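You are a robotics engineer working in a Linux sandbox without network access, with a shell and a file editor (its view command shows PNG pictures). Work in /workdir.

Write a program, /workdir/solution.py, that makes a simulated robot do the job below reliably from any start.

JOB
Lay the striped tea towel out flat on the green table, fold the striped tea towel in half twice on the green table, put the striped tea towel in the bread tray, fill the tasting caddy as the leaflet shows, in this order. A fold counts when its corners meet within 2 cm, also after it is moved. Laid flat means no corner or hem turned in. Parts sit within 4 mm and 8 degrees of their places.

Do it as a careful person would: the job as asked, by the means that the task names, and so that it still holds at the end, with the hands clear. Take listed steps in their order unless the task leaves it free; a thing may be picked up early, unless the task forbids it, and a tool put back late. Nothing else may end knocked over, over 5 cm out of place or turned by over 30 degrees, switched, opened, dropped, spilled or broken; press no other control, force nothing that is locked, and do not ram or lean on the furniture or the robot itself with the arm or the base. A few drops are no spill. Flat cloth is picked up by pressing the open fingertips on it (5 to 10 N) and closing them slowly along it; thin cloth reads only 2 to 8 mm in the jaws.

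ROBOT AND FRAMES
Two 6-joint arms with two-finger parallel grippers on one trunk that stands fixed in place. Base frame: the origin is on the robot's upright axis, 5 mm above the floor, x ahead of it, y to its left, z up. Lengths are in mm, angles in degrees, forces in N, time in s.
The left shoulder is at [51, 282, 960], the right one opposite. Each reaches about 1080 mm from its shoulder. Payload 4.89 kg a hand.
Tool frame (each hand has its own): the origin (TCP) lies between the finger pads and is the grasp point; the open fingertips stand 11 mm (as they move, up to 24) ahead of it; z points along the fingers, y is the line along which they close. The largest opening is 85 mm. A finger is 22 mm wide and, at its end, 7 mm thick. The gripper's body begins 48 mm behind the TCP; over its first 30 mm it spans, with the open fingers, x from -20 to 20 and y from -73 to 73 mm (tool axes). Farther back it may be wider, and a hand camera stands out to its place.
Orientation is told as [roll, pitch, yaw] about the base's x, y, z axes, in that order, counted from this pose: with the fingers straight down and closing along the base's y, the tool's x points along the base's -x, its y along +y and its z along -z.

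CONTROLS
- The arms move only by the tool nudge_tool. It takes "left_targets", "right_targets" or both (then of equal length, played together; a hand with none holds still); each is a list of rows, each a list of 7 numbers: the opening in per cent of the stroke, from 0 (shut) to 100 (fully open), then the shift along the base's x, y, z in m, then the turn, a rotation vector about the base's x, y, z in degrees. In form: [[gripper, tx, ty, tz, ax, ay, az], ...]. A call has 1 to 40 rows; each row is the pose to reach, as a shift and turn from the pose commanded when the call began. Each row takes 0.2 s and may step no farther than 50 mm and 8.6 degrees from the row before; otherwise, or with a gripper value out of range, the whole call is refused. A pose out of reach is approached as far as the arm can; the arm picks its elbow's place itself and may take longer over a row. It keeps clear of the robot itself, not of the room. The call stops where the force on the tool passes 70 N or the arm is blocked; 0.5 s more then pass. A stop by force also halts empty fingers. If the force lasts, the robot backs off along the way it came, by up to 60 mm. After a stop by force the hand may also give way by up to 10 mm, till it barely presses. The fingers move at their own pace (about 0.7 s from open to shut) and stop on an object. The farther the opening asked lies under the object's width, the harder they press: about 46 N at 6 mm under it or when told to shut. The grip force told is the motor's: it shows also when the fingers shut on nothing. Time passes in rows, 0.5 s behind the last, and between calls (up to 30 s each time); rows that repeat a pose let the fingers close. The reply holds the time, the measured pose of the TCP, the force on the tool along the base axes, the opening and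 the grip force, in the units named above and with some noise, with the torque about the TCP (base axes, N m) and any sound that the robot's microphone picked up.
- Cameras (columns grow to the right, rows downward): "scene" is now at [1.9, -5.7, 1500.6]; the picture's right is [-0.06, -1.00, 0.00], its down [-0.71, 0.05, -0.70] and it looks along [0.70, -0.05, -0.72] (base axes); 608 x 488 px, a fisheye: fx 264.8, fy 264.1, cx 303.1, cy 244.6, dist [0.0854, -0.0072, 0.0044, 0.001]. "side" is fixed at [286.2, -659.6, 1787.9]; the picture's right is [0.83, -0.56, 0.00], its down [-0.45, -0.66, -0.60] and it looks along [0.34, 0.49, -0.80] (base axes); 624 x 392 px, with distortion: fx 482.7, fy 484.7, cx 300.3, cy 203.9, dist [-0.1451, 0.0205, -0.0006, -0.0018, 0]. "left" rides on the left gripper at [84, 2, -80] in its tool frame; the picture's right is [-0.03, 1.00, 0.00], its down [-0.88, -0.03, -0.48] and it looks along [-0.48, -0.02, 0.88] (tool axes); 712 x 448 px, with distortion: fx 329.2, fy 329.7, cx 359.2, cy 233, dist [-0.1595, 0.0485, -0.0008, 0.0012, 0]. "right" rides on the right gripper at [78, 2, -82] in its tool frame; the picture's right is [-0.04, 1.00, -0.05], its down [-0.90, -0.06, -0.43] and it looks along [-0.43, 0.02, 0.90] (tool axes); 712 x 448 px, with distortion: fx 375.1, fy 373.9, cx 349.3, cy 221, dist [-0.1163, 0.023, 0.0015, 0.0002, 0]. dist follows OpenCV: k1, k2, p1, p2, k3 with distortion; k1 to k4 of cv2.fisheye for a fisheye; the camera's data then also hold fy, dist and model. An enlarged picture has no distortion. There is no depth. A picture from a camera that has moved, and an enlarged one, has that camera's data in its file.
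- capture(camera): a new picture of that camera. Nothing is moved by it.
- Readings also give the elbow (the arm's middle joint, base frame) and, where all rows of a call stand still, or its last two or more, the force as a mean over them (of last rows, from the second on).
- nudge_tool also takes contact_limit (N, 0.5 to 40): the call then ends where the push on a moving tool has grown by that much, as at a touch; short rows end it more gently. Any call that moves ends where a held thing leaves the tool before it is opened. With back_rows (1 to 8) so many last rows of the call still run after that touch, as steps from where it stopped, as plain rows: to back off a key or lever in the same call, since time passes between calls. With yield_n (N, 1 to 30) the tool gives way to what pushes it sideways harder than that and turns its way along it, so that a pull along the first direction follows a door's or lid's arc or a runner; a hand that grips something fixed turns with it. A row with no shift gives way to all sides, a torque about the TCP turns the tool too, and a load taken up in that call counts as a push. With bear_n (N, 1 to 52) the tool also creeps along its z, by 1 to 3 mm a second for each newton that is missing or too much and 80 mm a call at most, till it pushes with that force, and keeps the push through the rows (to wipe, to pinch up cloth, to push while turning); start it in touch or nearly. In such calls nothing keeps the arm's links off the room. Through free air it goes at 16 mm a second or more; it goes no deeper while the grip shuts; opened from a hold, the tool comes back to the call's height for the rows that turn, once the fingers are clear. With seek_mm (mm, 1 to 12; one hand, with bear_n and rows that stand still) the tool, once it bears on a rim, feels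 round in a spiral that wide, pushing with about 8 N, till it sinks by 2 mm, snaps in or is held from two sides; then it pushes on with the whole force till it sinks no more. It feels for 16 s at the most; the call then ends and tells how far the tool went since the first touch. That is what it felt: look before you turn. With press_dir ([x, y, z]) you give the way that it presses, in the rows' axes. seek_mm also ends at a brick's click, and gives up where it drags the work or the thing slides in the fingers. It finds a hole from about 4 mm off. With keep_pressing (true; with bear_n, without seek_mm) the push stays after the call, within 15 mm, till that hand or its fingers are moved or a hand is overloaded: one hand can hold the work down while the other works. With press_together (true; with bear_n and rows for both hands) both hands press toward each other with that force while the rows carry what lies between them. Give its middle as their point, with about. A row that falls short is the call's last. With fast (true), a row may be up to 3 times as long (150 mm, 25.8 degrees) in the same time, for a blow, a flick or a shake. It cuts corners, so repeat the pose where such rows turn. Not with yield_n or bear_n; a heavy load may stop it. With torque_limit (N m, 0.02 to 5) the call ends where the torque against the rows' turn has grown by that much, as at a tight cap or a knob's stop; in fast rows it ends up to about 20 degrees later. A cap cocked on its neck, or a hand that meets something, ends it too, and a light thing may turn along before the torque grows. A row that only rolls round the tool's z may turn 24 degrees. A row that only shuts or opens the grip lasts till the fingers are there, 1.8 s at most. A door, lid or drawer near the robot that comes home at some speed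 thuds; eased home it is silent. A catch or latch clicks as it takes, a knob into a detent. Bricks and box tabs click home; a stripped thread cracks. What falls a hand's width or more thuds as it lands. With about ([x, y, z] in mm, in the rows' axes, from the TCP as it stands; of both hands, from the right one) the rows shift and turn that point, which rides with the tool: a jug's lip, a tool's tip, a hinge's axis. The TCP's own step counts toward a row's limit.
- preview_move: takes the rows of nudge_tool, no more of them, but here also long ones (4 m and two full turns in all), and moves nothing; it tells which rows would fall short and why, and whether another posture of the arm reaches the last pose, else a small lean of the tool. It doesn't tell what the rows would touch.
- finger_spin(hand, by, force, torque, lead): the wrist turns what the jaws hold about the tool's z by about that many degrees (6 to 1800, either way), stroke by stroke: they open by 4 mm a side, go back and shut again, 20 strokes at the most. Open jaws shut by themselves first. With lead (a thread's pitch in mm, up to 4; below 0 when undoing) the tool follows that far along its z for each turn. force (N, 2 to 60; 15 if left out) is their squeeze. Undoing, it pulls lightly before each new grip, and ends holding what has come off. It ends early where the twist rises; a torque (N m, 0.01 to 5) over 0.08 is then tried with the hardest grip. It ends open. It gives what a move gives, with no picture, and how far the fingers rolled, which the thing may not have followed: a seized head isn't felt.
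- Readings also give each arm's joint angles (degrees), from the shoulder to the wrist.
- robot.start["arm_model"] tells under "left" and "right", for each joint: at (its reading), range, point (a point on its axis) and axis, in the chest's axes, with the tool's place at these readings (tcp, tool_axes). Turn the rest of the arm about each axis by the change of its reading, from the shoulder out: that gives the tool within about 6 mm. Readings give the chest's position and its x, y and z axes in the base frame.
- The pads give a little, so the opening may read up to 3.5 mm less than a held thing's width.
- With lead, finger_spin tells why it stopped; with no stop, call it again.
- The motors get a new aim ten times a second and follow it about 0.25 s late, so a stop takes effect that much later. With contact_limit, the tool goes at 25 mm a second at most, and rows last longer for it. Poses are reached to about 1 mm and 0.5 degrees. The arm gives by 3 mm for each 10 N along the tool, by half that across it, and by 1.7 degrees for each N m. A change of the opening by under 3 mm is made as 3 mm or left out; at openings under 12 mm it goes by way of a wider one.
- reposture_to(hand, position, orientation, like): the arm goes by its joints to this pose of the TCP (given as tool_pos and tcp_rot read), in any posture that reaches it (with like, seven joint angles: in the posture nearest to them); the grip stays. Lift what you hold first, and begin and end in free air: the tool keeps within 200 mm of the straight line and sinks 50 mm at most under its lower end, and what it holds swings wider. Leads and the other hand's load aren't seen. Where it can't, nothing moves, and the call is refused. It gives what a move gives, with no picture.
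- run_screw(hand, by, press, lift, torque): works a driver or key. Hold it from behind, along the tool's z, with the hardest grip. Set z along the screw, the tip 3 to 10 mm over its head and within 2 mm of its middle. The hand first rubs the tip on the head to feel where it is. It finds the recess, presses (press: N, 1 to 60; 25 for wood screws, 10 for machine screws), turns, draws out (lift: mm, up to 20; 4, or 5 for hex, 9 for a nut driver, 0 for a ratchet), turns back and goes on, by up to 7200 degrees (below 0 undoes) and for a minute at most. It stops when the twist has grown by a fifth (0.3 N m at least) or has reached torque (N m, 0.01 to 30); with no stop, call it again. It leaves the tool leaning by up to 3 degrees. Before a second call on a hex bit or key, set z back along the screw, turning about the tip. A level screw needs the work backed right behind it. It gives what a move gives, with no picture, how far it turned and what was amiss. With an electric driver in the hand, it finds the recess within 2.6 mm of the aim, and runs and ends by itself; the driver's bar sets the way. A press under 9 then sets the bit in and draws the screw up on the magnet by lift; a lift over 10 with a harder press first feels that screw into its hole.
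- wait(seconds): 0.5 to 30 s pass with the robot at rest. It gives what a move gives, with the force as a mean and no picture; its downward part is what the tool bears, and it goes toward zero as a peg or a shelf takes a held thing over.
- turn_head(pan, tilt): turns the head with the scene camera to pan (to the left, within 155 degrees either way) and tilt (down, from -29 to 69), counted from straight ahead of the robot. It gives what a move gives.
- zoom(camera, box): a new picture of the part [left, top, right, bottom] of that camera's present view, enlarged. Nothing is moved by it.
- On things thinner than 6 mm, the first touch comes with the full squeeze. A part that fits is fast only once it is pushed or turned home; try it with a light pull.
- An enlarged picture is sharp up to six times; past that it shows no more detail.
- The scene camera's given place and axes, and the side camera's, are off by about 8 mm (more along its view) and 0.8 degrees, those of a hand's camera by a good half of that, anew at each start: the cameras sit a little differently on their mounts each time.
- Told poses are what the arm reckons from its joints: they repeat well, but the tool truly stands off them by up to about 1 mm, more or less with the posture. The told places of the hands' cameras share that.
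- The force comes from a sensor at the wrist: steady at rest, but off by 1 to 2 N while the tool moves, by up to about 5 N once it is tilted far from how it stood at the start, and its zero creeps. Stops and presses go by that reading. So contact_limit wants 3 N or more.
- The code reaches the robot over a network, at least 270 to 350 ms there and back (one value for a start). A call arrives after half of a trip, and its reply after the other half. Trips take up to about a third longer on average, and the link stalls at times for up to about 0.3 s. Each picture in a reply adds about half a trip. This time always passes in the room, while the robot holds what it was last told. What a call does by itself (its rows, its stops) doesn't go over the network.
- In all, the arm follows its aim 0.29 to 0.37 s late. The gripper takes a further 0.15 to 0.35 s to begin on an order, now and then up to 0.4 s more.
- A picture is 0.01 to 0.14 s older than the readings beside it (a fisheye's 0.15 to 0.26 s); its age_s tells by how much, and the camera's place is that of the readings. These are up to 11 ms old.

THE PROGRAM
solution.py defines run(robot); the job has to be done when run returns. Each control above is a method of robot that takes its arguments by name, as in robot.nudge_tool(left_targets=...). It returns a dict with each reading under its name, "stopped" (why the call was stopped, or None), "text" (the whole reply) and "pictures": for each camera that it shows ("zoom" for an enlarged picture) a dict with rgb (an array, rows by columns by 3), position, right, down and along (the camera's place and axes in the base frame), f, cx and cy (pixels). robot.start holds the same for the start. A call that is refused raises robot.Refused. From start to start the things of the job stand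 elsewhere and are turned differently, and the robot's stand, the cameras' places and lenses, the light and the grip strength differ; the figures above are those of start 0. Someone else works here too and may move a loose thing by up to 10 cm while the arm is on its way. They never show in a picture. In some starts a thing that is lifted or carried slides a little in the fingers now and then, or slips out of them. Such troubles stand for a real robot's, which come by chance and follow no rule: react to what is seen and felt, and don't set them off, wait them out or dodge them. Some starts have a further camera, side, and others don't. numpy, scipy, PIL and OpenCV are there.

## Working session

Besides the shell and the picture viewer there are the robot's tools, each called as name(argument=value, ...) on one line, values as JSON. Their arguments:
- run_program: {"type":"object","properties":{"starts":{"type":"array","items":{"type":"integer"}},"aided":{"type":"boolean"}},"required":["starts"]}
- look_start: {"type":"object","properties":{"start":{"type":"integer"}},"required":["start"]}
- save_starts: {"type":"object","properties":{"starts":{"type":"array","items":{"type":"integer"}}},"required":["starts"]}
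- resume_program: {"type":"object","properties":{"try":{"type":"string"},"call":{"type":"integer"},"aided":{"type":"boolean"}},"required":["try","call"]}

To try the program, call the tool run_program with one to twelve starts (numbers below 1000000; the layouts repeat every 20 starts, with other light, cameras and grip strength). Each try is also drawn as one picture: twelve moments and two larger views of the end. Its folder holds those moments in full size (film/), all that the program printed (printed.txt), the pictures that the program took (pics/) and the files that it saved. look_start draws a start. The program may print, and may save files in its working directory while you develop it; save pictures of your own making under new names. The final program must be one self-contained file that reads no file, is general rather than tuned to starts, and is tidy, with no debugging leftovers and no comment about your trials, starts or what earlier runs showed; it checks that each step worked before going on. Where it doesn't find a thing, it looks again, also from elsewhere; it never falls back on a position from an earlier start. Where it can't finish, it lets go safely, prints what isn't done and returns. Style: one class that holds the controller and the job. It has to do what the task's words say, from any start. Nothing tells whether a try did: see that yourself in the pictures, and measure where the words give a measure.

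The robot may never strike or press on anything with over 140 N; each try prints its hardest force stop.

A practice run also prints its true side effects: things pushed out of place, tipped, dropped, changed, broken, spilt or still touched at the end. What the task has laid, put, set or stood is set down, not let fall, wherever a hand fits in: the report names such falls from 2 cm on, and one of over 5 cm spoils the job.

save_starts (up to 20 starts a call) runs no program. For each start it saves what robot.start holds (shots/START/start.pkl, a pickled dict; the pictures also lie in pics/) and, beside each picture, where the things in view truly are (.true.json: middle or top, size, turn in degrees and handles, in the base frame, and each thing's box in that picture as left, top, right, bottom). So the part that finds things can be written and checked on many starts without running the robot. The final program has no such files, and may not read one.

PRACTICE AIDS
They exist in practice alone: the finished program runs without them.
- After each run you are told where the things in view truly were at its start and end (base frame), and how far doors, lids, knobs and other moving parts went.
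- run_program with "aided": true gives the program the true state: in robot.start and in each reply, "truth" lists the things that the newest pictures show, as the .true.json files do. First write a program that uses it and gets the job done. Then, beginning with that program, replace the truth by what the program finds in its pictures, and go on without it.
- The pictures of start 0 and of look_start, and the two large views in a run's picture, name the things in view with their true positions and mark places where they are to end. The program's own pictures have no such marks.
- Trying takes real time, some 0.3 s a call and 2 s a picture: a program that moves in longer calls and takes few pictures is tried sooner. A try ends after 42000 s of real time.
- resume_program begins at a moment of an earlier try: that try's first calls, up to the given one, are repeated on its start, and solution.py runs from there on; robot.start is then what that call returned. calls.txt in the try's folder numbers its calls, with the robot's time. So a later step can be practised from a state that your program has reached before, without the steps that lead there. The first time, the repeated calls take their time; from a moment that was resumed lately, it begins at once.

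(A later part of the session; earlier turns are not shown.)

```bash
cd /workdir && cat src/m_motion.py src/q_cloth.py
```

```text
class TeaTable:
    """The controller of both arms and the job."""

    def __init__(self, robot):
        self.robot = robot
        self.state = dict(robot.start)
        self.aim = {hand: self.pose(hand) for hand in HANDS}
        self.opening = {hand: min(self.gap(hand), 85.0) for hand in HANDS}
        self.arm = {hand: self.measure_arm(hand) for hand in HANDS}
        self.mount = {camera: np.zeros(6) for camera in (*HANDS, "scene")}
        self.cells = grid((400, -800), (1350, 850), CELL)
        self.top = np.ones(self.cells.shape[:2], bool)
        self.floor = 750.0
        self.scale = 1.0
        self.parts = []
        self.edge = self.ahead = self.breadth = self.leaflet = None
        self.tray = self.caddy = self.bed = self.bed_depth = None
        self.tray_leeway = 38.0
        self.done = 0
        self.twist = dict.fromkeys(HANDS, 0.0)
        self.facing = dict.fromkeys(HANDS, 0.0)

    # ------------------------------------------------------------ arms

    def pose(self, hand):
        axes = Rotation.from_euler("xyz", self.state[hand + "_tcp_rot"], degrees=True).as_matrix()
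        return np.array(self.state[hand + "_tool_pos"], float), axes @ FINGERS_DOWN

    def gap(self, hand):
        return float(self.state[hand + "_finger_gap"])

    def force(self, hand):
        return np.array(self.state[hand + "_wrist_force"], float)

    def measure_arm(self, hand):
        """The arm's link lengths and the place of its camera."""
        model = self.robot.start["arm_model"][hand]
        point, axis = np.array(model["point"]), np.array(model["axis"])
        upper, lower = (np.linalg.norm(np.cross(point[a] - point[b], axis[1])) for a, b in ((1, 3), (3, 4)))
        position, axes = self.pose(hand)
        camera = self.robot.start["pictures"][hand]
        return {"base": point[0] + self.state["chest position"], "upper": upper, "lower": lower,
                "offset": (point[5] - point[0]) @ axis[1],
                "wrist": abs((point[6] - point[5]) @ axis[5]),
                "tool": abs((point[5] - model["tcp"]) @ axis[6]),
                "camera": (np.array(camera["position"]) - 14 * np.array(camera["along"]) - position) @ axes}

    def play(self, rows, **options):
        """Send rows of (position, axes, opening) for one or both hands; tell whether they ran to the end."""
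        count = len(next(iter(rows.values())))
        for first in range(0, max(count - 1, 1), 39):
            batch = {hand: rows[hand][first:first + 40] for hand in rows}
            targets = {hand + "_targets": [[float(np.clip(opening / 0.85, 0, 100)),
                                            *((position - self.aim[hand][0]) / 1000).tolist(),
                                            *turn_between(self.aim[hand][1], axes).tolist()]
                                           for position, axes, opening in batch[hand]] for hand in batch}
            self.state.update(self.robot.nudge_tool(**targets, **options))
            short = False
            for hand in batch:
                position, axes, self.opening[hand] = batch[hand][-1]
                reached, reached_axes = self.pose(hand)
                off = max(dist(position, reached) / 2.5, np.linalg.norm(turn_between(axes, reached_axes)) / 1.5)
                short |= off > 2 and "bear_n" not in options
                share = 1.0 if off > 1 or self.state["stopped"] else 0.3
                self.aim[hand] = (position + share * (reached - position),
                                  turn(share * turn_between(axes, reached_axes)) @ axes)
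            if short or self.state["stopped"]:
                return False
        return True

    def move(self, paths, speed=220.0, settle=0, **options):
        """Lead hands together through equally many (position, axes, opening) waypoints; None keeps a value."""
        rows = {hand: [] for hand in paths}
        last = {hand: (*self.aim[hand], self.opening[hand]) for hand in paths}
        for waypoints in zip(*paths.values()):
            goal = {hand: tuple(old if new is None else new for old, new in zip(last[hand], waypoint))
                    for hand, waypoint in zip(paths, waypoints)}
            spin = {hand: turn_between(last[hand][1], goal[hand][1]) for hand in paths}
            count = int(max(max(dist(goal[hand][0], last[hand][0]) / (0.2 * speed),
                                np.linalg.norm(spin[hand]) / 7.5) for hand in paths)) + 1
            for hand in paths:
                shift = goal[hand][0] - last[hand][0]
                rows[hand] += [(last[hand][0] + shift * k / count, turn(spin[hand] * k / count) @ last[hand][1],
                                goal[hand][2]) for k in range(1, count + 1)]
            last = goal
        return self.play({hand: rows[hand] + rows[hand][-1:] * settle for hand in rows}, **options)

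    def wrist_joints(self, hand, position, axes):
        """The three wrist joints' places at a tool pose, from the tool inward."""
        arm = self.arm[hand]
        last = position - arm["tool"] * axes[:, 2]
        out = (last - arm["base"])[:2]
        swing = np.degrees(np.arcsin(np.clip(arm["offset"] / np.linalg.norm(out), -1, 1)))
        normal = at(across(heading(bearing(out) - swing)), 0.0)
        middle = last - arm["wrist"] * unit(np.cross(axes[:, 2], normal))
        return last, middle, middle - arm["offset"] * normal

    def slack(self, hand, position, axes):
        """How much farther the arm could stretch at a tool pose."""
        arm = self.arm[hand]
        return arm["upper"] + arm["lower"] - dist(self.wrist_joints(hand, position, axes)[2], arm["base"])

    def outward(self, hand, place):
        """The bearing of a place from the arm's base."""
        return bearing(place[:2] - self.arm[hand]["base"][:2])

    def balls(self, hand, position, axes, opening):
        """Hand, wrist and the end of the forearm at a tool pose, as balls (x, y, z, radius)."""
        arm = self.arm[hand]
        tool = np.vstack([finger_balls(opening), [*arm["camera"], 27],
                          [(0, 0, -z, r) for z, r in ((75, 36), (115, 55), (160, 42), (200, 42), (248, 48))]])
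        last, middle, first = self.wrist_joints(hand, position, axes)
        span = min(dist(first, arm["base"]), arm["upper"] + arm["lower"])
        inward = unit(arm["base"] - first)
        cosine = (span ** 2 + arm["lower"] ** 2 - arm["upper"] ** 2) / (2 * span * arm["lower"])
        forearm = cosine * inward + np.sqrt(max(1 - cosine ** 2, 0)) * unit(UP - inward[2] * inward)
        wrist = [(last + middle) / 2, middle, (middle + first) / 2, *(first + k * forearm for k in (0, 70, 140, 210))]
        return np.vstack([np.c_[position + tool[:, :3] @ axes.T, tool[:, 3]], np.c_[wrist, np.full(len(wrist), 50.0)]])

    def fingertips(self, place, height, axes, opening):
        """The waypoint that has the fingertips' lowest edge at this height over a place on the table."""
        overhang = 11 * abs(axes[2, 0]) + (opening / 2 + 7) * abs(axes[2, 1])
        return at(place, self.floor + height + overhang) - tip_reach(opening) * axes[:, 2], axes, opening

    def travel(self, goals, height=130.0, **options):
        """Bring hands to waypoints by way of a height over the table, turning each wrist within its range."""
        paths = {}
        spins = {hand: self.wrist_yaw(hand, *goal[:2]) - self.wrist_yaw(hand, *self.aim[hand])
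                 for hand, goal in goals.items()}
        shares = np.linspace(0, 1, 3 + int(max(map(abs, spins.values())) / 23))
        for hand, (position, axes, opening) in goals.items():
            start, start_axes = self.aim[hand]
            lifted, over = (at(p, max(p[2], self.floor + height)) for p in (start, position))
            tilt = turn_between(start_axes, turn(-spins[hand] * UP) @ axes)
            paths[hand] = []
            for share in shares:
                between = turn(share * spins[hand] * UP) @ turn(share * tilt) @ start_axes
                point = lifted + share * (over - lifted)
                while self.slack(hand, point, between) < 6:
                    point = point + 4 * unit(self.arm[hand]["base"] - point) * [1, 1, 0.2]
                paths[hand].append((point, between, opening if share else None))
            paths[hand].append((position, None, None))
        return self.move(paths, **options) and self.arrived(goals)

    def arrived(self, goals):
        return all(dist(self.pose(hand)[0], goal[0]) < 4 for hand, goal in goals.items())

    def rest(self, hand):
        """A waypoint out of the way of the other arm and of the head's view."""
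        return self.arm[hand]["base"] + [420, SIDE[hand] * 110, 110], attitude(), 85.0

    def look(self, camera, around=None):
        """A new view with the table's shade; with base-frame points given, one that is enlarged on them."""
        view = self.tinted(self.unmasked(camera, self.robot.capture(camera=camera)["pictures"][camera]))
        if around is None:
            return view
        pixels = np.clip(project(view, around), 0, view["rgb"].shape[1::-1])
        box = np.r_[np.floor(pixels.min(axis=0)), np.ceil(pixels.max(axis=0))].astype(int)
        if min(box[2:] - box[:2]) < 20:
            return view
        return self.tinted(self.unmasked(camera, self.robot.zoom(camera=camera, box=box.tolist())["pictures"]["zoom"]))

    def unmasked(self, camera, picture, stance=None):
        """The view of a picture, without the parts that the camera's own fingers and the other arm hide."""
        view = make_view(picture, self.mount[camera])
        if camera in HANDS:
            stance = stance or self.stance()
            position, axes, opening = stance[camera]
            view["hidden"] = np.zeros(view["rgb"].shape[:2], np.uint8)
            half, tip = opening / 2, tip_reach(opening)
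            finger = [(14, half - 3, tip + 3), (14, half + 12, tip + 3), (15, half - 3, tip - 40), (16, half + 24, tip - 40)]
            links = finger[2:] + [(22, 5, -50), (22, 76, -50), (20, half + 35, tip - 48)]
            bodies = [np.array([(a * x, side * y, z) for x, y, z in shape for a in (1, -1)]) @ axes.T + position
                      for shape, side in itertools.product((finger, links), (1, -1))]
            sphere = np.vstack([np.roll(at(ring(16), 0.0), k, axis=1) for k in range(3)])
            bodies += [ball[:3] + 1.15 * ball[3] * sphere for ball in self.balls(OTHER[camera], *stance[OTHER[camera]])]
            for pixels in (project(view, body) for body in bodies):
                if (pixels[:, 0] > -1e3).sum() > 2:
                    cv2.fillConvexPoly(view["hidden"], cv2.convexHull(pixels[pixels[:, 0] > -1e3].astype(np.int32)), 1)
        return view

    def wrist_yaw(self, hand, position, axes):
        """The tool's yaw, counted without a jump over the range of the arm's last joint."""
        straight = self.straight(hand, position, axes)
        return straight + wrap(bearing([axes[1, 1] - axes[0, 0], -axes[1, 0] - axes[0, 1]]) - straight)

    def straight(self, hand, position, axes):
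        """The yaw at which the arm's last joint is in the middle of its range."""
        return self.outward(hand, self.wrist_joints(hand, position, axes)[2])

    def stance(self):
        """Both hands' poses and openings."""
        return {hand: (*self.pose(hand), self.gap(hand)) for hand in HANDS}

    # ------------------------------------------------------------ handling cloth
    # A "hold" is the fingertips' x, y and height over the table, the yaw, and the lean as a plane vector.

    def waypoint(self, hold, opening):
        return self.fingertips(hold[:2], hold[2], attitude(hold[3], np.hypot(*hold[4:]), bearing(hold[4:])), opening)

    def hold(self, hand):
        """The hold that a hand has now."""
        position, axes = self.aim[hand]
        tip = position + tip_reach(self.opening[hand]) * axes[:, 2]
        height = position[2] - self.fingertips(tip, 0.0, axes, self.opening[hand])[0][2]
        lean = np.degrees(np.arccos(min(-axes[2, 2], 1.0))) * unit(axes[:2, 2])
        return np.array([*tip[:2], height, self.wrist_yaw(hand, position, axes), *lean])

    def ease(self, holds, before, ground):
        """Lean the hands, near to what the holds wish, so that they reach and keep off each other and the things."""
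        def leant(leans):
            return {hand: np.r_[holds[hand][:4], lean] for hand, lean in zip(holds, leans.reshape(-1, 2))}

        def faults(leans):
            poses = {hand: (*self.aim[hand], self.opening[hand]) for hand in HANDS}
            poses.update({hand: self.waypoint(hold, self.opening[hand]) for hand, hold in leant(leans).items()})
            balls = {hand: self.balls(hand, *poses[hand]) for hand in HANDS}
            short = [22 - ball_gap(*balls.values())]
            for hand in holds:
                bulk = balls[hand][balls[hand][:, 3] > 20]
                short += [2 * (14 - self.slack(hand, *poses[hand][:2])),
                          10 - (bulk[:, 2] - bulk[:, 3] - self.floor - ground[self.cell_of(bulk)]).min()]
            return np.r_[np.maximum(short, 0), 0.15 * (leans - wish), 0.15 * (leans - start)]

        wish, start = (np.concatenate([source[hand][4:] for hand in holds]) for source in (holds, before))
        return leant(optimize.least_squares(faults, start + 0.1, xtol=1e-3, ftol=1e-3, max_nfev=25).x)

    def lead(self, tracks, **options):
        """Lead the fingertips through equally many holds, over what is in their way; tell whether they got there."""
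        ground = cv2.dilate(self.relief(self.parts), disc(30 / CELL))
        ground[self.on_table(self.cells)[..., 0] < -45] = -500
        lowest = 1.25 * cv2.dilate(self.relief(self.parts), disc(18 / CELL))
        last = eased = {hand: self.hold(hand) for hand in tracks}
        paths = {hand: [] for hand in tracks}
        for holds in zip(*tracks.values()):
            change = {hand: np.asarray(hold) - last[hand] for hand, hold in zip(tracks, holds)}
            count = 1 + int(max(max(np.linalg.norm(c[:3]) / 80, abs(c[3]) / 15) for c in change.values()))
            for left in range(count, 0, -1):
                clear = {}
                for hand in tracks:
                    step = change[hand] / count
                    last = {**last, hand: last[hand] + step}
                    near = last[hand][:2] + np.linspace(-1, left > 1, 17)[:, None] * step[:2]
                    clear[hand] = np.r_[last[hand][:2], max(last[hand][2], *lowest[self.cell_of(near)]), last[hand][3:]]
                eased = self.ease(clear, eased, ground)
                for hand in tracks:
                    paths[hand].append(self.waypoint(eased[hand], self.opening[hand]))
        return self.move(paths, **options) and self.arrived({hand: path[-1] for hand, path in paths.items()})

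    def pinch_choices(self, hand, place, yaw, strict, room):
        """The holds in which a hand can pinch at a place, as (cost, hold, balls), the best first."""
        choices = []
        for spin, lean in itertools.product(range(-180, 180, 15), (0, 12, -12, 22, -22, 30, -30, -38)):
            pose = self.fingertips(place, 2.0, attitude(yaw + spin, lean, yaw + spin), PINCH)
            turned = self.wrist_yaw(hand, *pose[:2])
            if self.slack(hand, pose[0] + 50 * UP, pose[1]) > 8 and abs(turned - self.straight(hand, *pose[:2])) < 155:
                balls = self.balls(hand, *pose)
                free = self.clearance(room, balls)
                if free > 2:
                    cost = strict * abs(wrap(spin, 180)) + 0.05 * abs(spin) + 0.7 * abs(lean) + 3 * max(12 - free, 0)
                    choices.append((cost, np.array([*place, 0.0, turned, *lean * heading(turned)]), balls))
        return sorted(choices, key=lambda choice: choice[0])

    def plan_pinch(self, spots, hands=HANDS, strict=0.3):
        """Hands and holds, in the order of one or two (place, yaw) spots, for pinching there; or None."""
        room, plans = self.room_map(self.relief(self.parts)), []
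        for order in itertools.permutations(hands, len(spots)):
            crossed = -sum(SIDE[hand] * self.on_table(place)[1] for hand, (place, _) in zip(order, spots))
            if crossed > 60 and len(spots) > 1:
                continue
            choices = [self.pinch_choices(hand, *spot, strict, room) for hand, spot in zip(order, spots)]
            if len(spots) == 1:
                other = OTHER[order[0]]
                pose = (*self.aim[other], 0.0) if self.has_cloth(other) else self.rest(other)
                choices.append([(0.0, None, self.balls(other, *pose))])
            for pick in sorted(itertools.product(*choices), key=lambda p: p[0][0] + p[1][0]):
                if ball_gap(pick[0][2], pick[1][2]) > 16:
                    plans.append((pick[0][0] + pick[1][0] + 0.2 * crossed,
                                  {hand: choice[1] for hand, choice in zip(order, pick)}))
                    break
        return min(plans, key=lambda plan: plan[0], default=(0, None))[1]

    def has_cloth(self, hand):
        return self.opening[hand] == 0 and self.gap(hand) > 0.45

    def pinch(self, holds, opening=PINCH, press=10):
        """From above, press the open fingertips on the cloth and close them slowly; tell whether all have hold of it."""
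        paths = {hand: [self.waypoint(raised(hold, height), opening) for height in (50, 13)]
                 for hand, hold in holds.items()}
        self.move(paths, speed=120)
        if not self.arrived({hand: path[-1] for hand, path in paths.items()}):
            return False
        openings = [opening] * 7 + [*np.arange(opening, 14, -7.5), 0.0, 0.0]
        self.play({hand: [(*self.aim[hand], width) for width in openings] for hand in holds},
                  bear_n=press, press_dir=[0, 0, -1])
        return all(self.has_cloth(hand) for hand in holds)

    def let_go(self, hands, opening=PINCH):
        """Open the fingers and draw them out of the cloth."""
        holds = {hand: self.hold(hand) for hand in hands}
        self.move({hand: [self.waypoint(hold, opening)] for hand, hold in holds.items()}, settle=2)
        self.lead({hand: [hold + [*-share * hold[4:], height, 0, 0, 0] for share, height in ((0.8, 14), (1, 90))]
                   for hand, hold in holds.items()}, speed=80)

    def hover(self, holds):
        """Bring open hands over their holds; a hand with nothing to do rests."""
        goals = {hand: self.rest(hand) for hand in HANDS if not self.has_cloth(hand)}
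        for hand, hold in holds.items():
            goals[hand] = self.waypoint(hold + [-10, 35 * SIDE[hand], 125, 0, 0, 0], PINCH)
        self.travel(goals, settle=1)

    def holders(self):
        return [hand for hand in HANDS if self.has_cloth(hand)]

    def take_overhang(self, lefts, facing=-90):
        """Grip cloth that stands over the table's near edge by its faces, which leaves no crease."""
        def lower_tip(hand, depth, height, opening):
            axes = attitude(self.ahead + SIDE[hand] * facing, EDGE_LEAN, self.ahead)
            upward = axes[:, 1] * np.sign(axes[2, 1])
            tip = at(self.spot(depth, lefts[hand]), self.floor + height)
            return tip + opening / 2 * upward - tip_reach(opening) * axes[:, 2], axes, opening

        def through(*stages, **options):
            return self.move({hand: [lower_tip(hand, *stage) for stage in stages] for hand in lefts}, **options)

        if not self.travel({hand: lower_tip(hand, -45, 40, 76.0) for hand in lefts}):
            return False
        through((-45, -36, 76.0), (-16, -36, 76.0), speed=120)
        through((-4, -36, 76.0), speed=25, contact_limit=4)
        through((-4, 4, 76.0), speed=60)
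        through(*[(-3, 9, opening) for opening in (66.0, 56.0, 46.0, 36.0, 26.0, 16.0, 0.0)], settle=2)
        return all(self.has_cloth(hand) for hand in lefts)

    def carry_line(self, holds, *stages, **options):
        """Lead hands as one through stages of (middle, height, turn from the holds, lean); tell whether all hold on."""
        middle = np.mean([hold[:2] for hold in holds.values()], axis=0)
        self.lead({hand: [np.array([*placed(hold[:2] - middle, place, spin), height, hold[3] + spin, *lean])
                          for place, height, spin, lean in stages] for hand, hold in holds.items()}, **options)
        return len(self.holders()) == len(holds)

    def rub(self, strokes):
        """Press both hands' shut fingers on the cloth and draw it along their (start, end) strokes."""
        holds = {hand: np.array([*start, 13, self.hold(hand)[3], 0, 0]) for hand, (start, _) in strokes.items()}
        self.move({hand: [(None, None, 0.0)] for hand in HANDS})
        if self.lead({hand: [raised(hold, 50), hold] for hand, hold in holds.items()}, speed=180):
            count = np.clip(max(dist(*stroke) for stroke in strokes.values()) / 8, 5, 32)
            self.play({hand: [(self.aim[hand][0] + at(share * (end - start), 0), self.aim[hand][1], 0.0)
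                              for share in [0] * 5 + [*np.linspace(0, 1, int(count)), 1]]
                       for hand, (start, end) in strokes.items()}, bear_n=10, press_dir=[0, 0, -1])
        self.move({hand: [(self.aim[hand][0] + 40 * UP, None, None), (self.aim[hand][0] + 60 * UP, None, 14.0)]
                   for hand in HANDS}, speed=120)

    def slide(self, hand, middle, yaw, goal, spin, opening=85.0):
        """Press a hand's open fingertips on the towel, and slide and turn it; a hand that holds it goes along."""
        if not self.travel({hand: self.fingertips(middle, 16, attitude(yaw), opening)}):
            return False
        press = {"bear_n": 9, "press_dir": [0, 0, -1]}
        for _ in range(3):
            self.move({hand: [(None, None, None)]}, settle=6, **press)
            if self.force(hand)[2] > 6.5:
                break
        shift = at(goal - middle, 0.0)
        paths = {other: [(None, None, None), (self.aim[other][0] + shift, None, None)] for other in self.holders()}
        position, axes = self.aim[hand][0] - 2.5 * len(paths) * UP, self.aim[hand][1]
        self.move({**paths, hand: [(position, axes, None), (position + shift, turn(spin * UP) @ axes, None)]},
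                  speed=50, **({} if paths else press))
        self.move({hand: [(self.aim[hand][0] + 60 * UP, None, None)]}, speed=120)
        return True

    def slide_towel(self, middle, direction, goal, spin):
        """Slide and turn the towel with the left hand's fingertips, set in a line along a direction."""
        outward = self.outward("left", middle)
        self.travel({"right": self.rest("right")})
        self.slide("left", middle, wrap(direction + 90 + spin / 2 - outward, 180) + outward - spin / 2, goal, spin)
```

```bash
cd /workdir && cat src/r_towel.py
```

```text
    # ------------------------------------------------------------ making room

    def lane(self):
        """How far to the left the caddy ends, and the tray begins and ends."""
        left = self.on_table(self.cells)[..., 1]
        return left[self.under_caddy()].max(), left[self.covers(*self.tray)].min(), left[self.covers(*self.tray)].max()

    def plan_bed(self):
        """Choose the strip of table between tray and caddy on which the towel is to lie: its middle and depth."""
        caddy, tray, _ = self.lane()
        self.bed = max((tray + caddy) / 2, min(tray - TOWEL_WIDTH / 2 - 30, caddy + TOWEL_WIDTH / 2 + 90))
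        depth, left = np.moveaxis(self.on_table(self.cells), -1, 0)
        strip = (abs(left - self.bed) < TOWEL_WIDTH / 2 + 10) & (depth > 100)
        self.bed_depth = depth[strip & ((self.leaflet > 0) | ~self.top)].min()

    def shift_tray(self):
        """Where the bed is too narrow, draw the tray a little to the left by its rim; tell whether that was done."""
        caddy, tray, end = self.lane()
        shift = min(TOWEL_WIDTH + 80 - (tray - caddy), self.breadth / 2 + 5 - end, self.tray_leeway)
        if shift < 10:
            return False
        middle, angle, *sides = self.tray
        way, axes = heading(self.ahead + 90), attitude(self.ahead)
        rim = middle + way / np.max(2 * abs(placed(way, 0.0, -angle)) / sides)
        self.swing("left", self.fingertips(rim - 55 * way, 130, axes, 0.0), settle=1)
        if not self.things_moved([self.look("left")]):
            self.tray_leeway -= shift
            if self.move({"left": [self.fingertips(rim - 55 * way, height, axes, 0.0) for height in (45, 16)]}):
                self.move({"left": [self.fingertips(rim + (shift - back) * way, 16, axes, 0.0) for back in (24, 24, 34)]},
                          speed=50)
        return True

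    def clear_bed(self, towel):
        """Set aside the parts that stand where the towel is to be spread; tell whether there were any."""
        heap = np.zeros(self.top.shape)
        heap[self.cell_of(cloth_points(towel, 12))] = 45
        left = self.on_table(self.cells)[..., 1]
        usable = (shrink(self.top, 36 / CELL) & (left < self.bed)
                  & (np.linalg.norm(self.cells - self.arm["right"]["base"][:2], axis=-1) < 900))
        moved = False
        for part in sorted(self.parts, key=lambda p: abs(self.on_table(p["place"])[1] - self.bed)):
            aside = abs(left - self.bed) - TOWEL_WIDTH / 2 - (95 if part["kind"] == "pot" else 70)
            room = self.room_map(np.maximum(self.relief([p for p in self.parts if p is not part]), heap))[0]
            merit = np.where(usable & (room > 34), np.minimum(room, 48) - 0.01 * room + np.minimum(aside, 15), -1e3)
            goal = np.unravel_index(merit.argmax(), merit.shape)
            now = aside[self.cell_of(part["place"])]
            if now < 0 and merit[goal] > -500 and aside[goal] > now + 14:
                moved = True
                if not self.carry_part(part, self.cells[goal], extra=heap):
                    break
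        return moved

    def make_room(self):
        """Move aside what leaves the towel too little room, and look at the things again after that."""
        for _ in range(6):
            self.plan_bed()
            if not (self.shift_tray() or self.clear_bed(self.read_towel(self.bed_views()))):
                return
            self.see_things()

    # ------------------------------------------------------------ seeing the towel

    def bed_views(self, depth=210.0):
        """Look down on the bed from both its sides."""
        middle = self.spot(depth, self.bed)
        self.travel({hand: (*self.vantage(hand, middle, self.ahead - SIDE[hand] * 90, 390, 0, 26)[:2], 14.0)
                     for hand in HANDS}, settle=2)
        return [self.look(hand) for hand in HANDS]

    def read_towel(self, views):
        """The towel as 1 mm maps of its cloth, its stripes and their parallax, and the tips of its outline."""
        low = self.spot(240, self.bed) - 330
        points = grid(low, low + 660)
        bare, covered = self.bare_cells(views, points, NAP)
        free = (self.top & ~grow(self.relief(self.parts) > 0, 1))[self.cell_of(points)]
        images, seen = zip(*(sample(view, at(points, self.floor + NAP)) for view in views))
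        reds = [is_red(shades(image) - view["table"]) for image, view in zip(images, views)]
        red = np.average(reds, axis=0, weights=np.array(seen) + 1e-3)
        pieces = blobs(grow(shrink(covered & ~bare & free, 3), 3), 3000)
        mask = max(pieces, key=lambda piece: red[piece].sum(), default=red < 0)
        mask = ndimage.binary_fill_holes(mask | stripe_hull(mask, red > 0.6, self.on_table(points)[..., 0]))
        red = (red * mask).astype(np.float32)
        return {"low": low, "mask": mask, "red": red, "parallax": (reds[0] ^ reds[-1]) & mask, "views": views,
                "tips": read_tips(mask, red, low) if pieces else []}

    def see_towel(self, depth=210.0):
        """Look at the towel with both hands, and make room again if things have been moved."""
        views = self.bed_views(depth)
        if self.things_moved(views):
            self.see_things()
            self.make_room()
            views = self.bed_views(depth)
        for elsewhere in (100.0, 320.0, None):
            towel = self.read_towel(views)
            if towel["red"].sum() > 1000:
                return towel
            if elsewhere is None:
                raise Trouble("the towel was not found")
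            views = self.bed_views(elsewhere)

    def corners_of(self, towel):
        """The corners of the towel's outline: near left, near right, far right, far left."""
        corners = towel["low"] + quadrangle(towel["mask"])
        return np.array(sorted(corners, key=lambda p: (bearing(p - corners.mean(axis=0)) - self.ahead - 90) % 360))

    # ------------------------------------------------------------ laying the towel flat

    def take_tip(self, hand, tip, overhang=TIP_OVERHANG):
        """Slide a tip of the towel over the table's edge and grip it; tell whether the hand holds it."""
        spot, yaw = tip["point"] + (overhang + 19) * heading(tip["inward"]), self.ahead + SIDE[hand] * 90
        spin = np.clip(wrap(self.ahead - tip["inward"]), -50, 50)
        left = np.clip(self.on_table(spot)[1], self.bed - 110, self.bed + 110)
        goal = self.spot(-overhang, left) + (overhang + 19) * heading(tip["inward"] + spin)
        self.twist[hand] = SIDE[hand] * 90 - np.copysign(90, wrap(tip["short"] - tip["inward"]))
        return self.slide(hand, spot, yaw - spin, goal, spin, 24.0) and self.take_overhang({hand: left}, 90)

    def abreast(self, hand, depth, height, span, lean=(0.0, 0.0)):
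        """The hold of one of two hands that are side by side over the bed; they lean ahead and toward each other."""
        return np.array([*self.spot(depth, self.bed + SIDE[hand] * span / 2), height, self.ahead + self.facing[hand],
                         *placed([lean[0], -SIDE[hand] * lean[1]], 0.0, self.ahead)])

    def draw(self, *stages, **options):
        """Lead the hands that hold the cloth through stages, as abreast takes them; tell whether they kept it."""
        hands = self.holders()
        if hands:
            self.lead({hand: [self.abreast(hand, *stage) for stage in stages] for hand in hands}, **options)
        return bool(hands) and self.holders() == hands

    def lift_abreast(self, by_hem):
        """Lift the towel with both hands and bring them side by side, turned for a hem or for a ridge between them."""
        self.facing = {hand: by_hem * wrap(self.twist[hand] - SIDE[hand] * 80) for hand in HANDS}
        tracks = {hand: [raised(self.hold(hand), max(120 - self.hold(hand)[2], 0))] for hand in HANDS}
        middle, line = (tracks["left"][0] + tracks["right"][0])[:2] / 2, (tracks["left"][0] - tracks["right"][0])[:2]
        for share, hand in itertools.product(np.linspace(0.25, 1, 4), HANDS):
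            span = min(np.linalg.norm(line), WIDEST) - 25
            hold = tracks[hand][0] + share * (self.abreast(hand, 70, HIGH, span, (0, 40)) - tracks[hand][0])
            hold[:2] = (middle + share * (self.spot(70, self.bed) - middle)
                        + SIDE[hand] * span / 2 * heading(bearing(line) + share * wrap(self.ahead + 90 - bearing(line))))
            tracks[hand].append(hold)
        self.lead(tracks, speed=180, settle=2)

    def stretch(self):
        """Draw the hands apart until the cloth is taut, though not along a whole diagonal; tell their distance."""
        if len(self.holders()) < 2 or not self.draw((70, HIGH, WIDEST, (0, 40)), speed=15, contact_limit=3.5):
            return 0.0
        span = dist(*(self.hold(hand)[:2] for hand in HANDS)) - 8
        self.debug("taut", span, [self.gap(hand) for hand in HANDS], self.twist)
        return span

    def pull_over_edge(self, span, depth, height):
        """Let the towel hang before the table and draw it on over the edge, which smooths it, up to a depth."""
        return (self.draw(*[(*stage, span, (0, 40)) for stage in ((70, HIGH), (-70, HIGH - 30), (-60, 150))], speed=160)
                and self.draw((30, 110, min(span, 370), (0, 35)), (depth - 30, 70, min(span, 330), (0, 30)),
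                              (depth, height, min(span, 300), (0, 25)), speed=120))

    def trail(self, hand):
        """Let the towel hang from one hand and lower it away from the robot, so that its lowest corner trails."""
        self.facing[hand] = -SIDE[hand] * 90
        self.lead({hand: [raised(self.hold(hand), 200) + [*80 * heading(self.ahead), 0, 0, 0, 0]]}, speed=150)
        return (self.draw((100, 520, 0), (20, 520, -70), speed=160, settle=4) and self.debug("hang") is None
                and self.draw((340, 170, 240, (0, 25)), speed=120))

    def fetch_corner(self, hand, beside):
        """Let the free hand take the clearest corner, by choice the one beside the held one; tell whether it has."""
        held = self.hold(OTHER[hand])[:2]

        def merit(tip):
            if not beside:
                return tip["likeness"] - self.on_table(tip["point"])[0] / 250
            return (tip["likeness"] + 0.2 * unit(held - tip["point"]) @ heading(tip["short"])
                    - min(abs(dist(held, tip["point"]) - 245), 90) / 600)

        for overhang in (TIP_OVERHANG, TIP_OVERHANG + 8, TIP_OVERHANG + 20):
            over = self.vantage(hand, self.spot(110, self.bed + SIDE[hand] * 30), self.ahead, 390, 0, 10)
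            self.travel({hand: (*over[:2], 24.0)}, settle=2)
            tips = [tip for tip in self.read_towel([self.look(hand)])["tips"]
                    if (held - tip["point"]) @ heading(self.ahead) > 100 and abs(wrap(tip["inward"] - self.ahead)) < 75]
            if not tips:
                return False
            if self.take_tip(hand, max(tips, key=merit), overhang):
                return True
        return False

    def put_down(self):
        """Lower whatever cloth is held onto the bed and let it go."""
        hands = self.holders()
        if any(self.hold(hand)[2] > 30 or self.on_table(self.hold(hand))[0] < 0 for hand in hands):
            if len(hands) == 1:
                self.travel({OTHER[hands[0]]: self.rest(OTHER[hands[0]])})
            span = min(dist(*(self.hold(hand)[:2] for hand in HANDS)), 200) * (len(hands) - 1)
            self.draw((80, HIGH, span), (300, 20, span), speed=150)
        if hands:
            self.let_go(hands)

    def unfurl(self, towel, overhang=TIP_OVERHANG):
        """Work from any tip to the corners of a short hem, and lay the towel down with the other one in front.

        Hung from one hand, the towel's lowest point is a corner. Spread between two hands, further
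        corners hang free. The hand with the fewer layers in it keeps its hold.
        """
        tip = max(towel["tips"], key=lambda t: t["likeness"] - abs(wrap(t["inward"] - self.ahead)) / 150)
        free = "right" if self.on_table(tip["point"])[1] > self.bed else "left"
        self.travel({free: self.rest(free)})
        if self.take_tip(OTHER[free], tip, overhang) and self.trail(OTHER[free]):
            for turns in range(6):
                if not self.fetch_corner(free, turns > 0) or len(self.holders()) < 2:
                    break
                self.lift_abreast(turns > 0 and dist(*(self.hold(hand)[:2] for hand in HANDS)) < TOWEL_WIDTH - 10)
                span = self.stretch()
                if abs(span - (TOWEL_WIDTH - 55)) < 50 and self.hangs_open():
                    self.pull_over_edge(span, min(self.bed_depth - 35, TOWEL_LENGTH - 10), 15)
                    break
                if not span or not self.pull_over_edge(span, 300, 60):
                    break
                if self.gap(free) < self.gap(OTHER[free]) + 0.6:
                    free = OTHER[free]
                self.lead({free: [self.abreast(free, 320, 20, min(span, 160), (0, 25))]}, speed=100)
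                self.let_go([free])
        self.put_down()

    def lay_out(self, left, right):
        """Slide the near hem's corners over the table's edge, take it by its faces and lay the towel like a carpet."""
        along, width = unit(left - right), max(dist(left, right), TOWEL_WIDTH - 10)
        self.rub({hand: (corner - 65 * across(along) - SIDE[hand] * 40 * along,
                         self.spot(65 - OVERHANG, self.bed + SIDE[hand] * (width / 2 - 40)))
                  for hand, corner in zip(HANDS, (left, right))})
        self.debug("over")
        span, far = width - 64, min(self.bed_depth - 25, 450)
        up, down = ([(depth, height, span, (lean, 0)) for depth, height, lean in stages] for stages in (
            [(70, 70, 45), (230, 290, 35), (far, 425, 60)],
            [(far, 385, 60), (far - 55, 345, 55), (far - 230, 175, 45), (far - 375, 42, 48), (far - 418, 5, 48)]))
        self.facing = {hand: -SIDE[hand] * 90 for hand in HANDS}
        if (self.take_overhang({hand: self.bed + SIDE[hand] * span / 2 for hand in HANDS})
                and self.draw(*up, speed=130, settle=5) and self.debug("hang") is None and self.draw(*down, speed=110)):
            self.let_go(HANDS, 18.0)
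        self.put_down()

    def haul_in(self, towel):
        """Slide the towel farther onto the table while it hangs over the edge; tell how it lies then."""
        for _ in range(3):
            depth = self.on_table(cloth_points(towel))[:, 0]
            shift = min(15 - depth.min(), self.bed_depth + 5 - depth.max())
            inside = cloth_points(towel, 50) if shrink(towel["mask"], 50).any() else cloth_points(towel, 10)
            if depth.min() > 3 or shift < 8:
                break
            wish = self.spot(min(depth.max() - 90, 280), self.on_table(inside.mean(axis=0))[1])
            place = inside[np.linalg.norm(inside - wish, axis=1).argmin()]
            self.slide_towel(place, self.ahead + 90, place + shift * heading(self.ahead), 0.0)
            towel = self.see_towel()
        return towel

    def square(self, towel):
        """Tug the spread towel along its shorter diagonal until it is smooth and square; tell how it lies then."""
        for attempt in range(4):
            corners = self.corners_of(towel)
            off = skew(corners)
            if attempt and abs(off) < 0.8:
                break
            left, right = corners[[3, 1] if off < 0 else [0, 2]]
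            way, stretch = unit(left - right), min((5 if attempt else 12) + 4 * abs(off), 32)
            self.rub({hand: (corner - 70 * SIDE[hand] * way, corner + (stretch / 2 - 70) * SIDE[hand] * way)
                      for hand, corner in zip(HANDS, (left, right))})
            towel = self.see_towel()
        return towel

    def is_spread(self, towel, leeway):
        """Whether the towel lies lengthways with all of its size and no corner or hem turned in."""
        corners = self.corners_of(towel)
        lengths, widths = side_lengths(corners)
        missing = max(np.linalg.norm(cloth_points(towel) - corner, axis=1).min() for corner in corners)
        bump = cv2.blur(towel["parallax"].astype(np.float32), (15, 95)).max()
        self.debug("spread?", lengths, widths, skew(corners), missing, bump, self.on_table(corners).ravel())
        return (min(lengths) > (1 - 0.07 * leeway) * TOWEL_LENGTH and min(widths) > (1 - 0.08 * leeway) * TOWEL_WIDTH
                and missing < 20 * leeway and bump < 0.4 * leeway)

    def lay_flat(self):
        """Spread the towel on the bed and tell how it lies."""
        tries = 0
        for _ in range(12):
            towel = self.haul_in(self.see_towel())
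            if self.is_spread(towel, 1.3):
                towel = self.haul_in(self.square(towel))
                if self.is_spread(towel, 1.0):
                    return towel
            hem = near_hem(towel, self.ahead)
            if hem and tries < 2:
                self.lay_out(*hem)
                tries += 1
            else:
                self.unfurl(towel)
                tries = 0
        raise Trouble("the towel does not lie flat")

    def debug(self, *a):
        pass

    def hangs_open(self):
        """Whether the head sees the towel hang from both hands with all its length and width."""
        lower_end = at(self.spot(70, self.bed), self.floor + HIGH) + grid((-85, -320), (85, -290), 3) @ [
            at(heading(self.ahead + 90), 0.0), UP]
        view = self.look("scene", lower_end[[0, -1], [0, -1]] + [[0, -90, -90], [0, 90, 330]])
        tint = shades(sample(view, lower_end)[0]) - view["table"]
        self.debug("open?", is_table(tint).mean(), is_red(tint).mean())
        return is_table(tint).mean() < 0.2 and is_red(tint).mean() > 0.1
```

```bash
cd /workdir && cat src/s_fold.py src/p_parts.py
```

```text
    # ------------------------------------------------------------ folding

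    def halve(self, towel, corners, layers):
        """Lift the towel by its middle line, so that the halves hang together, and draw them onto the table."""
        crease = unit(corners[0] + corners[3] - corners[1] - corners[2])
        holds = self.plan_pinch([(hem_point(towel, corners.mean(axis=0), way) - 22 * way, bearing(-way))
                                 for way in (crease, -crease)], strict=3)
        if not holds:
            return
        self.hover(holds)
        if self.bare_cells([self.look("left")], cloth_points(towel, 8)[None, ::20], NAP)[0].mean() > 0.05:
            return
        lacking = holds
        for attempt in range(3):
            self.pinch(lacking, PINCH + 10 * (layers - 1) + 5 * attempt)
            self.debug("pinched", [self.gap(hand) for hand in HANDS])
            lacking = {hand: holds[hand] for hand in holds if not self.has_cloth(hand) or self.gap(hand) < 1.8 * layers - 0.9}
            if not lacking:
                break
        left, right = holds["left"][:2], holds["right"][:2]
        middle, spin = (left + right) / 2, wrap(self.ahead + 90 - bearing(left - right))
        hang, before, back = dist(corners[0], corners[3]) / 2, self.spot(-45, self.bed), -heading(self.ahead)
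        up = [(middle + share * (before - middle), hang + 50, share * spin, 0 * back) for share in np.linspace(0, 1, 5)]
        down = [(self.spot(depth, self.bed), height, spin, lean * back)
                for depth, height, lean in ((40, 45, 16), (hang, 22, 40), (hang + 30, 4, 40))]
        if (len(self.holders()) == 2 and self.carry_line(holds, up[0], speed=80, settle=1) and self.debug("up") is None
                and self.carry_line(holds, *up[1:], (before, 70, spin, 0 * back), speed=110, settle=2)
                and self.carry_line(holds, *down, speed=90, settle=1)):
            self.let_go(HANDS, 22.0)
        self.put_down()

    def fold(self, towel, layers):
        """Halve the towel's longer side; tell how it lies then and by how much its outline is too large for that."""
        for _ in range(3):
            corners, area = np.roll(self.corners_of(towel), layers - 1, axis=0), towel["mask"].sum()
            self.halve(towel, corners, layers)
            towel = self.see_towel(130.0)
            if towel["mask"].sum() < 0.85 * area:
                break
        excess = side_lengths(self.corners_of(towel)) - side_lengths(corners).mean(axis=1, keepdims=True) * [[0.5], [1]]
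        self.debug("folded", excess.ravel(), side_lengths(corners).ravel())
        return towel, max(2 * abs(excess[0]).max(), abs(excess[1, 0]))

    # ------------------------------------------------------------ into the tray

    def take_packet(self, towel):
        """Turn the folded towel's open short side to the robot, slide it over the edge and grip all its layers."""
        corners = self.corners_of(towel)
        long = bearing(corners[3] + corners[0] - corners[2] - corners[1])
        self.slide_towel(corners.mean(axis=0), long, self.spot(125, self.bed), wrap(self.ahead - long))
        for _ in range(3):
            corners = self.corners_of(self.haul_in(self.see_towel(130.0)))
            middle, long = corners.mean(axis=0), bearing(corners[3] + corners[2] - corners[0] - corners[1])
            length = side_lengths(corners)[0].mean()
            self.slide_towel(middle, long, self.spot(length / 2 - OVERHANG - 2, self.bed), wrap(self.ahead - long))
            if self.take_overhang({"left": self.bed}):
                return length
            self.let_go(["left"])
        raise Trouble("the folded towel could not be gripped")

    def put_in_tray(self, towel):
        """Let the folded towel hang beyond the tray and draw it in over the far rim; tell whether it lies inside."""
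        length = self.take_packet(towel)
        self.debug("taken")
        holds, hang, ahead = {"left": self.hold("left")}, length - 22, heading(self.ahead)
        start = holds["left"][:2]
        self.carry_line(holds, (start + 60 * ahead, 100, 0, EDGE_LEAN * ahead),
                        (start + 100 * ahead, hang + 60, 0, 25 * ahead), speed=80, settle=1)
        for last in (False, True):
            middle, angle, room, _ = self.tray
            spin = wrap(angle - self.ahead, 180)
            way = heading(self.ahead + spin)
            rim = middle + (room / 2 - 5) * way
            self.carry_line(holds, (rim + 45 * way, hang + 60, spin, 25 * way), speed=100, settle=2)
            if last or not self.things_moved([self.look("left")]):
                break
            self.travel({"right": self.vantage("right", self.spot(200, self.bed + 90), self.ahead + 90, 400, 8, 32)})
            self.tray = find_tray(self.look("right"), self.floor, middle - 330, middle + 330) or self.tray
            self.travel({"right": self.rest("right")})
        self.carry_line(holds, (rim + 45 * way, hang + 4, spin, 25 * way), speed=100, settle=1)
        self.debug("hang")
        end = min(room - 46, (room + length) / 2 - 15)
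        self.carry_line(holds, *[(rim - inside * way, height, spin, EDGE_LEAN * way) for inside, height in
                                 ((0.25 * hang, 0.8 * hang), (0.7 * hang, 0.35 * hang + 10), (end, 22))], speed=70, settle=1)
        self.let_go(["left"], 18.0)
        return self.lies_in_tray(towel["mask"].sum())

    def lies_in_tray(self, area):
        """Whether white cloth of about this area shows inside the tray's rim, and none on it."""
        middle = self.tray[0]
        self.swing("left", self.vantage("left", middle, self.outward("left", middle), 400, 12, 12), settle=1)
        view = self.look("left")
        image, seen = sample(view, at(self.cells, self.floor + TRAY_HEIGHT))
        tint = shades(image) - view["table"]
        white = seen & ~is_wood(tint) & ~is_table(tint)
        tray = self.covers(*self.tray)
        inside, outside = (CELL ** 2 * white[part].sum() for part in (tray, grow(tray, 20 / CELL) & ~tray & self.top))
        self.debug("tray", inside / area, outside / area)
        return inside > 0.45 * area and outside < 0.1 * area

    # ------------------------------------------------------------ the caddy

    def see_caddy(self):
        """Look down on the caddy, note where it and the parts stand, and tell the view."""
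        for yaw, height in ((0, 310), (40, 340), (-40, 360), (70, 380)):
            middle = self.caddy[:2]
            self.swing("right", self.vantage("right", middle, self.outward("right", middle) + yaw, height, 10), settle=2)
            view = self.look("right")
            fit, clarity = fit_caddy(view, self.floor, self.caddy)
            self.debug("caddy", fit - self.caddy, clarity)
            if clarity < 0.45 or dist(fit[:2], middle) > 3:
                fit = next(iter(self.caddies([view], middle - 230, middle + 230)), None)
            if fit is not None:
                self.caddy = fit
                self.note_parts([view], middle - 260, middle + 260)
                for part in self.parts:
                    if part["foot"]:
                        part["place"] = centre_part(view, part, self.floor, self.scale)
                return view
        raise Trouble("the caddy was not found")

    def fill_caddy(self):
        """Stand the pots in the row away from the labels, then each jar by the label of its colour."""
        view = self.see_caddy()
        (*_, facing, _), kinds = read_labels(view, self.floor, self.caddy)
        for _ in range(18):
            sockets = placed(SOCKETS * self.caddy[3], self.caddy[:2], facing + wrap(self.caddy[2] - facing, 180))
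            loose, empty = self.parts, []
            for kind, socket in zip(kinds, sockets):
                others = [part for part in loose if part["kind"] != kind or dist(part["place"], socket) > 3.5]
                if len(others) == len(loose):
                    empty.append((kind, socket))
                loose = others
            self.debug("fill", kinds, [min(dist(p["place"], s) for s in sockets) for p in self.parts])
            if not empty:
                return
            kind, socket = empty[0]
            part = min((p for p in loose if p["kind"] == kind), key=lambda p: dist(p["place"], socket), default=None)
            if part is None or not self.carry_part(part, socket, SOCKET_FLOOR * self.scale):
                self.see_things()
            self.see_caddy()
        raise Trouble("not all the parts sit in the caddy")

    # ------------------------------------------------------------ the job

    def stow_towel(self):
        """Lay the towel flat, fold it twice and put it in the tray, beginning again where a step fails."""
        for tolerance in (26, 30, 36):
            self.done = 0
            towel = self.lay_flat()
            self.done = 1
            for layers in (1, 2):
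                towel, error = self.fold(towel, layers)
                if error > tolerance:
                    break
            else:
                self.done = 2
                if self.put_in_tray(towel):
                    self.done = 3
                    return
        raise Trouble("the towel does not come to lie as it should")

    def withdraw(self):
        """Set down what is held and take both hands clear."""
        self.put_down()
        for hand in HANDS:
            if self.holds_part(hand):
                self.move({hand: [(self.aim[hand][0] - 150 * UP, None, None)]}, speed=25, contact_limit=5)
                self.release_part(hand)
        self.travel({hand: self.rest(hand) for hand in HANDS})

    def work(self):
        """Do the whole job, or say what is left of it."""
        try:
            self.survey()
            self.make_room()
            self.stow_towel()
            self.fill_caddy()
        except (Trouble, self.robot.Refused) as trouble:
            print(f"Stopped, since {trouble}. Not done: {'; '.join(STEPS[self.done:])}.")
        finally:
            self.withdraw()


def run(robot):
    TeaTable(robot).work()

    # ------------------------------------------------------------ jars and pots

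    def part_grip(self, part, foot, axes, opening, lift=0.0, place=None):
        """The waypoint at which the pads lie on the upper half of a part."""
        place = part["place"] if place is None else place
        pads = at(place, self.floor + foot + lift + PART_HEIGHT[part["kind"]] * self.scale - 10)
        return pads - 10 * axes[:, 2], axes, opening

    def plan_carry(self, part, goal, foot, extra=0.0):
        """The hand and its axes for taking a part and for setting it down upright, with room at both ends."""
        room = self.room_map(np.maximum(self.relief([p for p in self.parts if p is not part]), extra))
        width, plans = 36 * self.scale, []
        for hand, lean in itertools.product(("right", "left"), (0, 10, -10, 18, -18, 25, -25, -32, -38)):
            ends = []
            for place, level, opening, wish in ((part["place"], part["foot"], width + 14, 12),
                                                (goal, foot, width + 8, 7)):
                choices = [(-1e3, None)]
                for spin in range(-150, 151, 10) if lean >= 0 else (*range(110, 171, 10), *range(-170, -109, 10)):
                    yaw = self.outward(hand, place) + SIDE[hand] * 9 + spin
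                    grip = self.part_grip(part, level, attitude(yaw, lean, yaw), opening, place=place)
                    if min(self.slack(hand, grip[0] + lift * UP, grip[1]) for lift in (0, 90)) > 6:
                        free = self.clearance(room, self.balls(hand, *grip))
                        choices.append((min(free - wish, 0) - 0.02 * abs(spin), grip[1]))
                ends.append(max(choices, key=lambda choice: choice[0]))
            plans.append((ends[0][0] + ends[1][0] - 0.15 * abs(lean), hand, ends[0][1], ends[1][1]))
            if plans[-1][0] > -3:
                break
        merit, *plan = max(plans, key=lambda p: p[0])
        if merit < -100:
            raise Trouble(f"the {part['kind']} part is out of reach")
        return plan

    def spot_part(self, hand, part, reach):
        """Look for a part within some reach of its place and note where it stands; tell how far that is off."""
        old = part["place"]
        view = self.look(hand)
        others = [p["place"] for p in self.parts if p is not part]
        found = [p["place"] for p in self.sightings([view], old - reach - 45, old + reach + 45)
                 if p["kind"] == part["kind"] and all(dist(p["place"], other) > 25 for other in others)]
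        if not found:
            return None
        part["place"] = centre_part(view, {**part, "place": found[0]}, self.floor, self.scale)
        return dist(old, part["place"])

    def swing(self, hand, goal, height=130.0, **options):
        """Travel with one hand, turning the wrist the way that keeps it within its range; the other hand rests."""
        if dist(self.aim[OTHER[hand]][0], self.rest(OTHER[hand])[0]) > 20:
            self.travel({OTHER[hand]: self.rest(OTHER[hand])})
        return self.travel({hand: goal}, height, **options)

    def take_part(self, part, goal, foot, extra):
        """Find a part anew, grip it and lift it; tell the hand and its axes for setting it down, or None."""
        for yaw, height in ((0, 270), (50, 340), (-50, 380)):
            hand = "right" if self.on_table(part["place"])[1] < 100 else "left"
            self.swing(hand, self.vantage(hand, part["place"], self.outward(hand, part["place"]) + yaw, height, 5),
                       settle=1)
            if self.spot_part(hand, part, 130) is not None:
                break
        else:
            return None
        width = 36 * self.scale
        hand, axes, end_axes = self.plan_carry(part, goal, foot, extra)
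        level = part["foot"]
        if not self.swing(hand, self.part_grip(part, level, axes, width + 14, 42), settle=1):
            return None
        shift = self.spot_part(hand, part, 15)
        if shift is None or shift > 8:
            return None
        grip = self.part_grip(part, level, axes, width + 14)
        if self.move({hand: [self.part_grip(part, level, axes, width + 14, 30), grip]}, speed=50, contact_limit=6):
            self.move({hand: [(None, None, width - 7)]}, settle=2)
            if abs(self.gap(hand) - width) < 4.5 and self.state[hand + "_gripper_force"] > 5:
                return hand, end_axes
            self.move({hand: [(None, None, width + 14)]})
        self.move({hand: [(grip[0] + 70 * UP, None, None)]})
        return None

    def holds_part(self, hand):
        return self.gap(hand) > 36 * self.scale - 5 > self.opening[hand]

    def release_part(self, hand):
        self.move({hand: [(None, None, 36 * self.scale + 8)]}, settle=1)
        self.move({hand: [(self.aim[hand][0] + 60 * UP, None, None)]}, speed=120)

    def set_down(self, hand, part, place, foot, axes, heights):
        """Carry a held part to a place, over what stands on the way, and lower it; tell whether it stands there."""
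        way = np.linspace(self.aim[hand][0][:2], place, 40)
        lift = np.clip(heights[self.cell_of(way)].max() + 14, 42, 85) - foot
        over, near, seat, deep = (self.part_grip(part, foot, axes, None, up, place) for up in (lift, foot + 8, 0, -14))
        if not self.swing(hand, over, over[0][2] - self.floor, speed=140, settle=1) or not self.holds_part(hand):
            return False
        if foot and self.bare_cells([self.look(hand)], self.cells)[0][shrink(self.under_caddy(), 3)].mean() > 0.06:
            return False
        self.move({hand: [near]}, speed=60)
        self.move({hand: [deep]}, speed=15, contact_limit=5)
        self.debug("touch", self.pose(hand)[0][2] - seat[0][2])
        if foot and self.pose(hand)[0][2] > seat[0][2] + 6:
            self.move({hand: [(None, None, None)]}, settle=2, bear_n=8, seek_mm=5, press_dir=[0, 0, -1])
        return self.holds_part(hand) and abs(self.pose(hand)[0][2] - seat[0][2]) < (6 if foot else 12)

    def carry_part(self, part, goal, foot=0.0, extra=0.0):
        """Move a part to a place on the table, or into a socket whose floor is at foot; tell whether it got there."""
        taken = self.take_part(part, goal, foot, extra)
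        if taken is None:
            return False
        hand, axes = taken
        home = part["place"], part["foot"], self.aim[hand][1]
        heights = cv2.dilate(np.maximum(self.relief([p for p in self.parts if p is not part]), extra), disc(48 / CELL))
        there = self.set_down(hand, part, goal, foot, axes, heights)
        if there:
            part.update(place=np.array(goal), foot=foot)
        elif self.holds_part(hand) and not self.set_down(hand, part, *home, heights):
            self.move({hand: [(self.aim[hand][0] - 90 * UP, None, None)]}, speed=20, contact_limit=5)
        self.release_part(hand)
        return there
```

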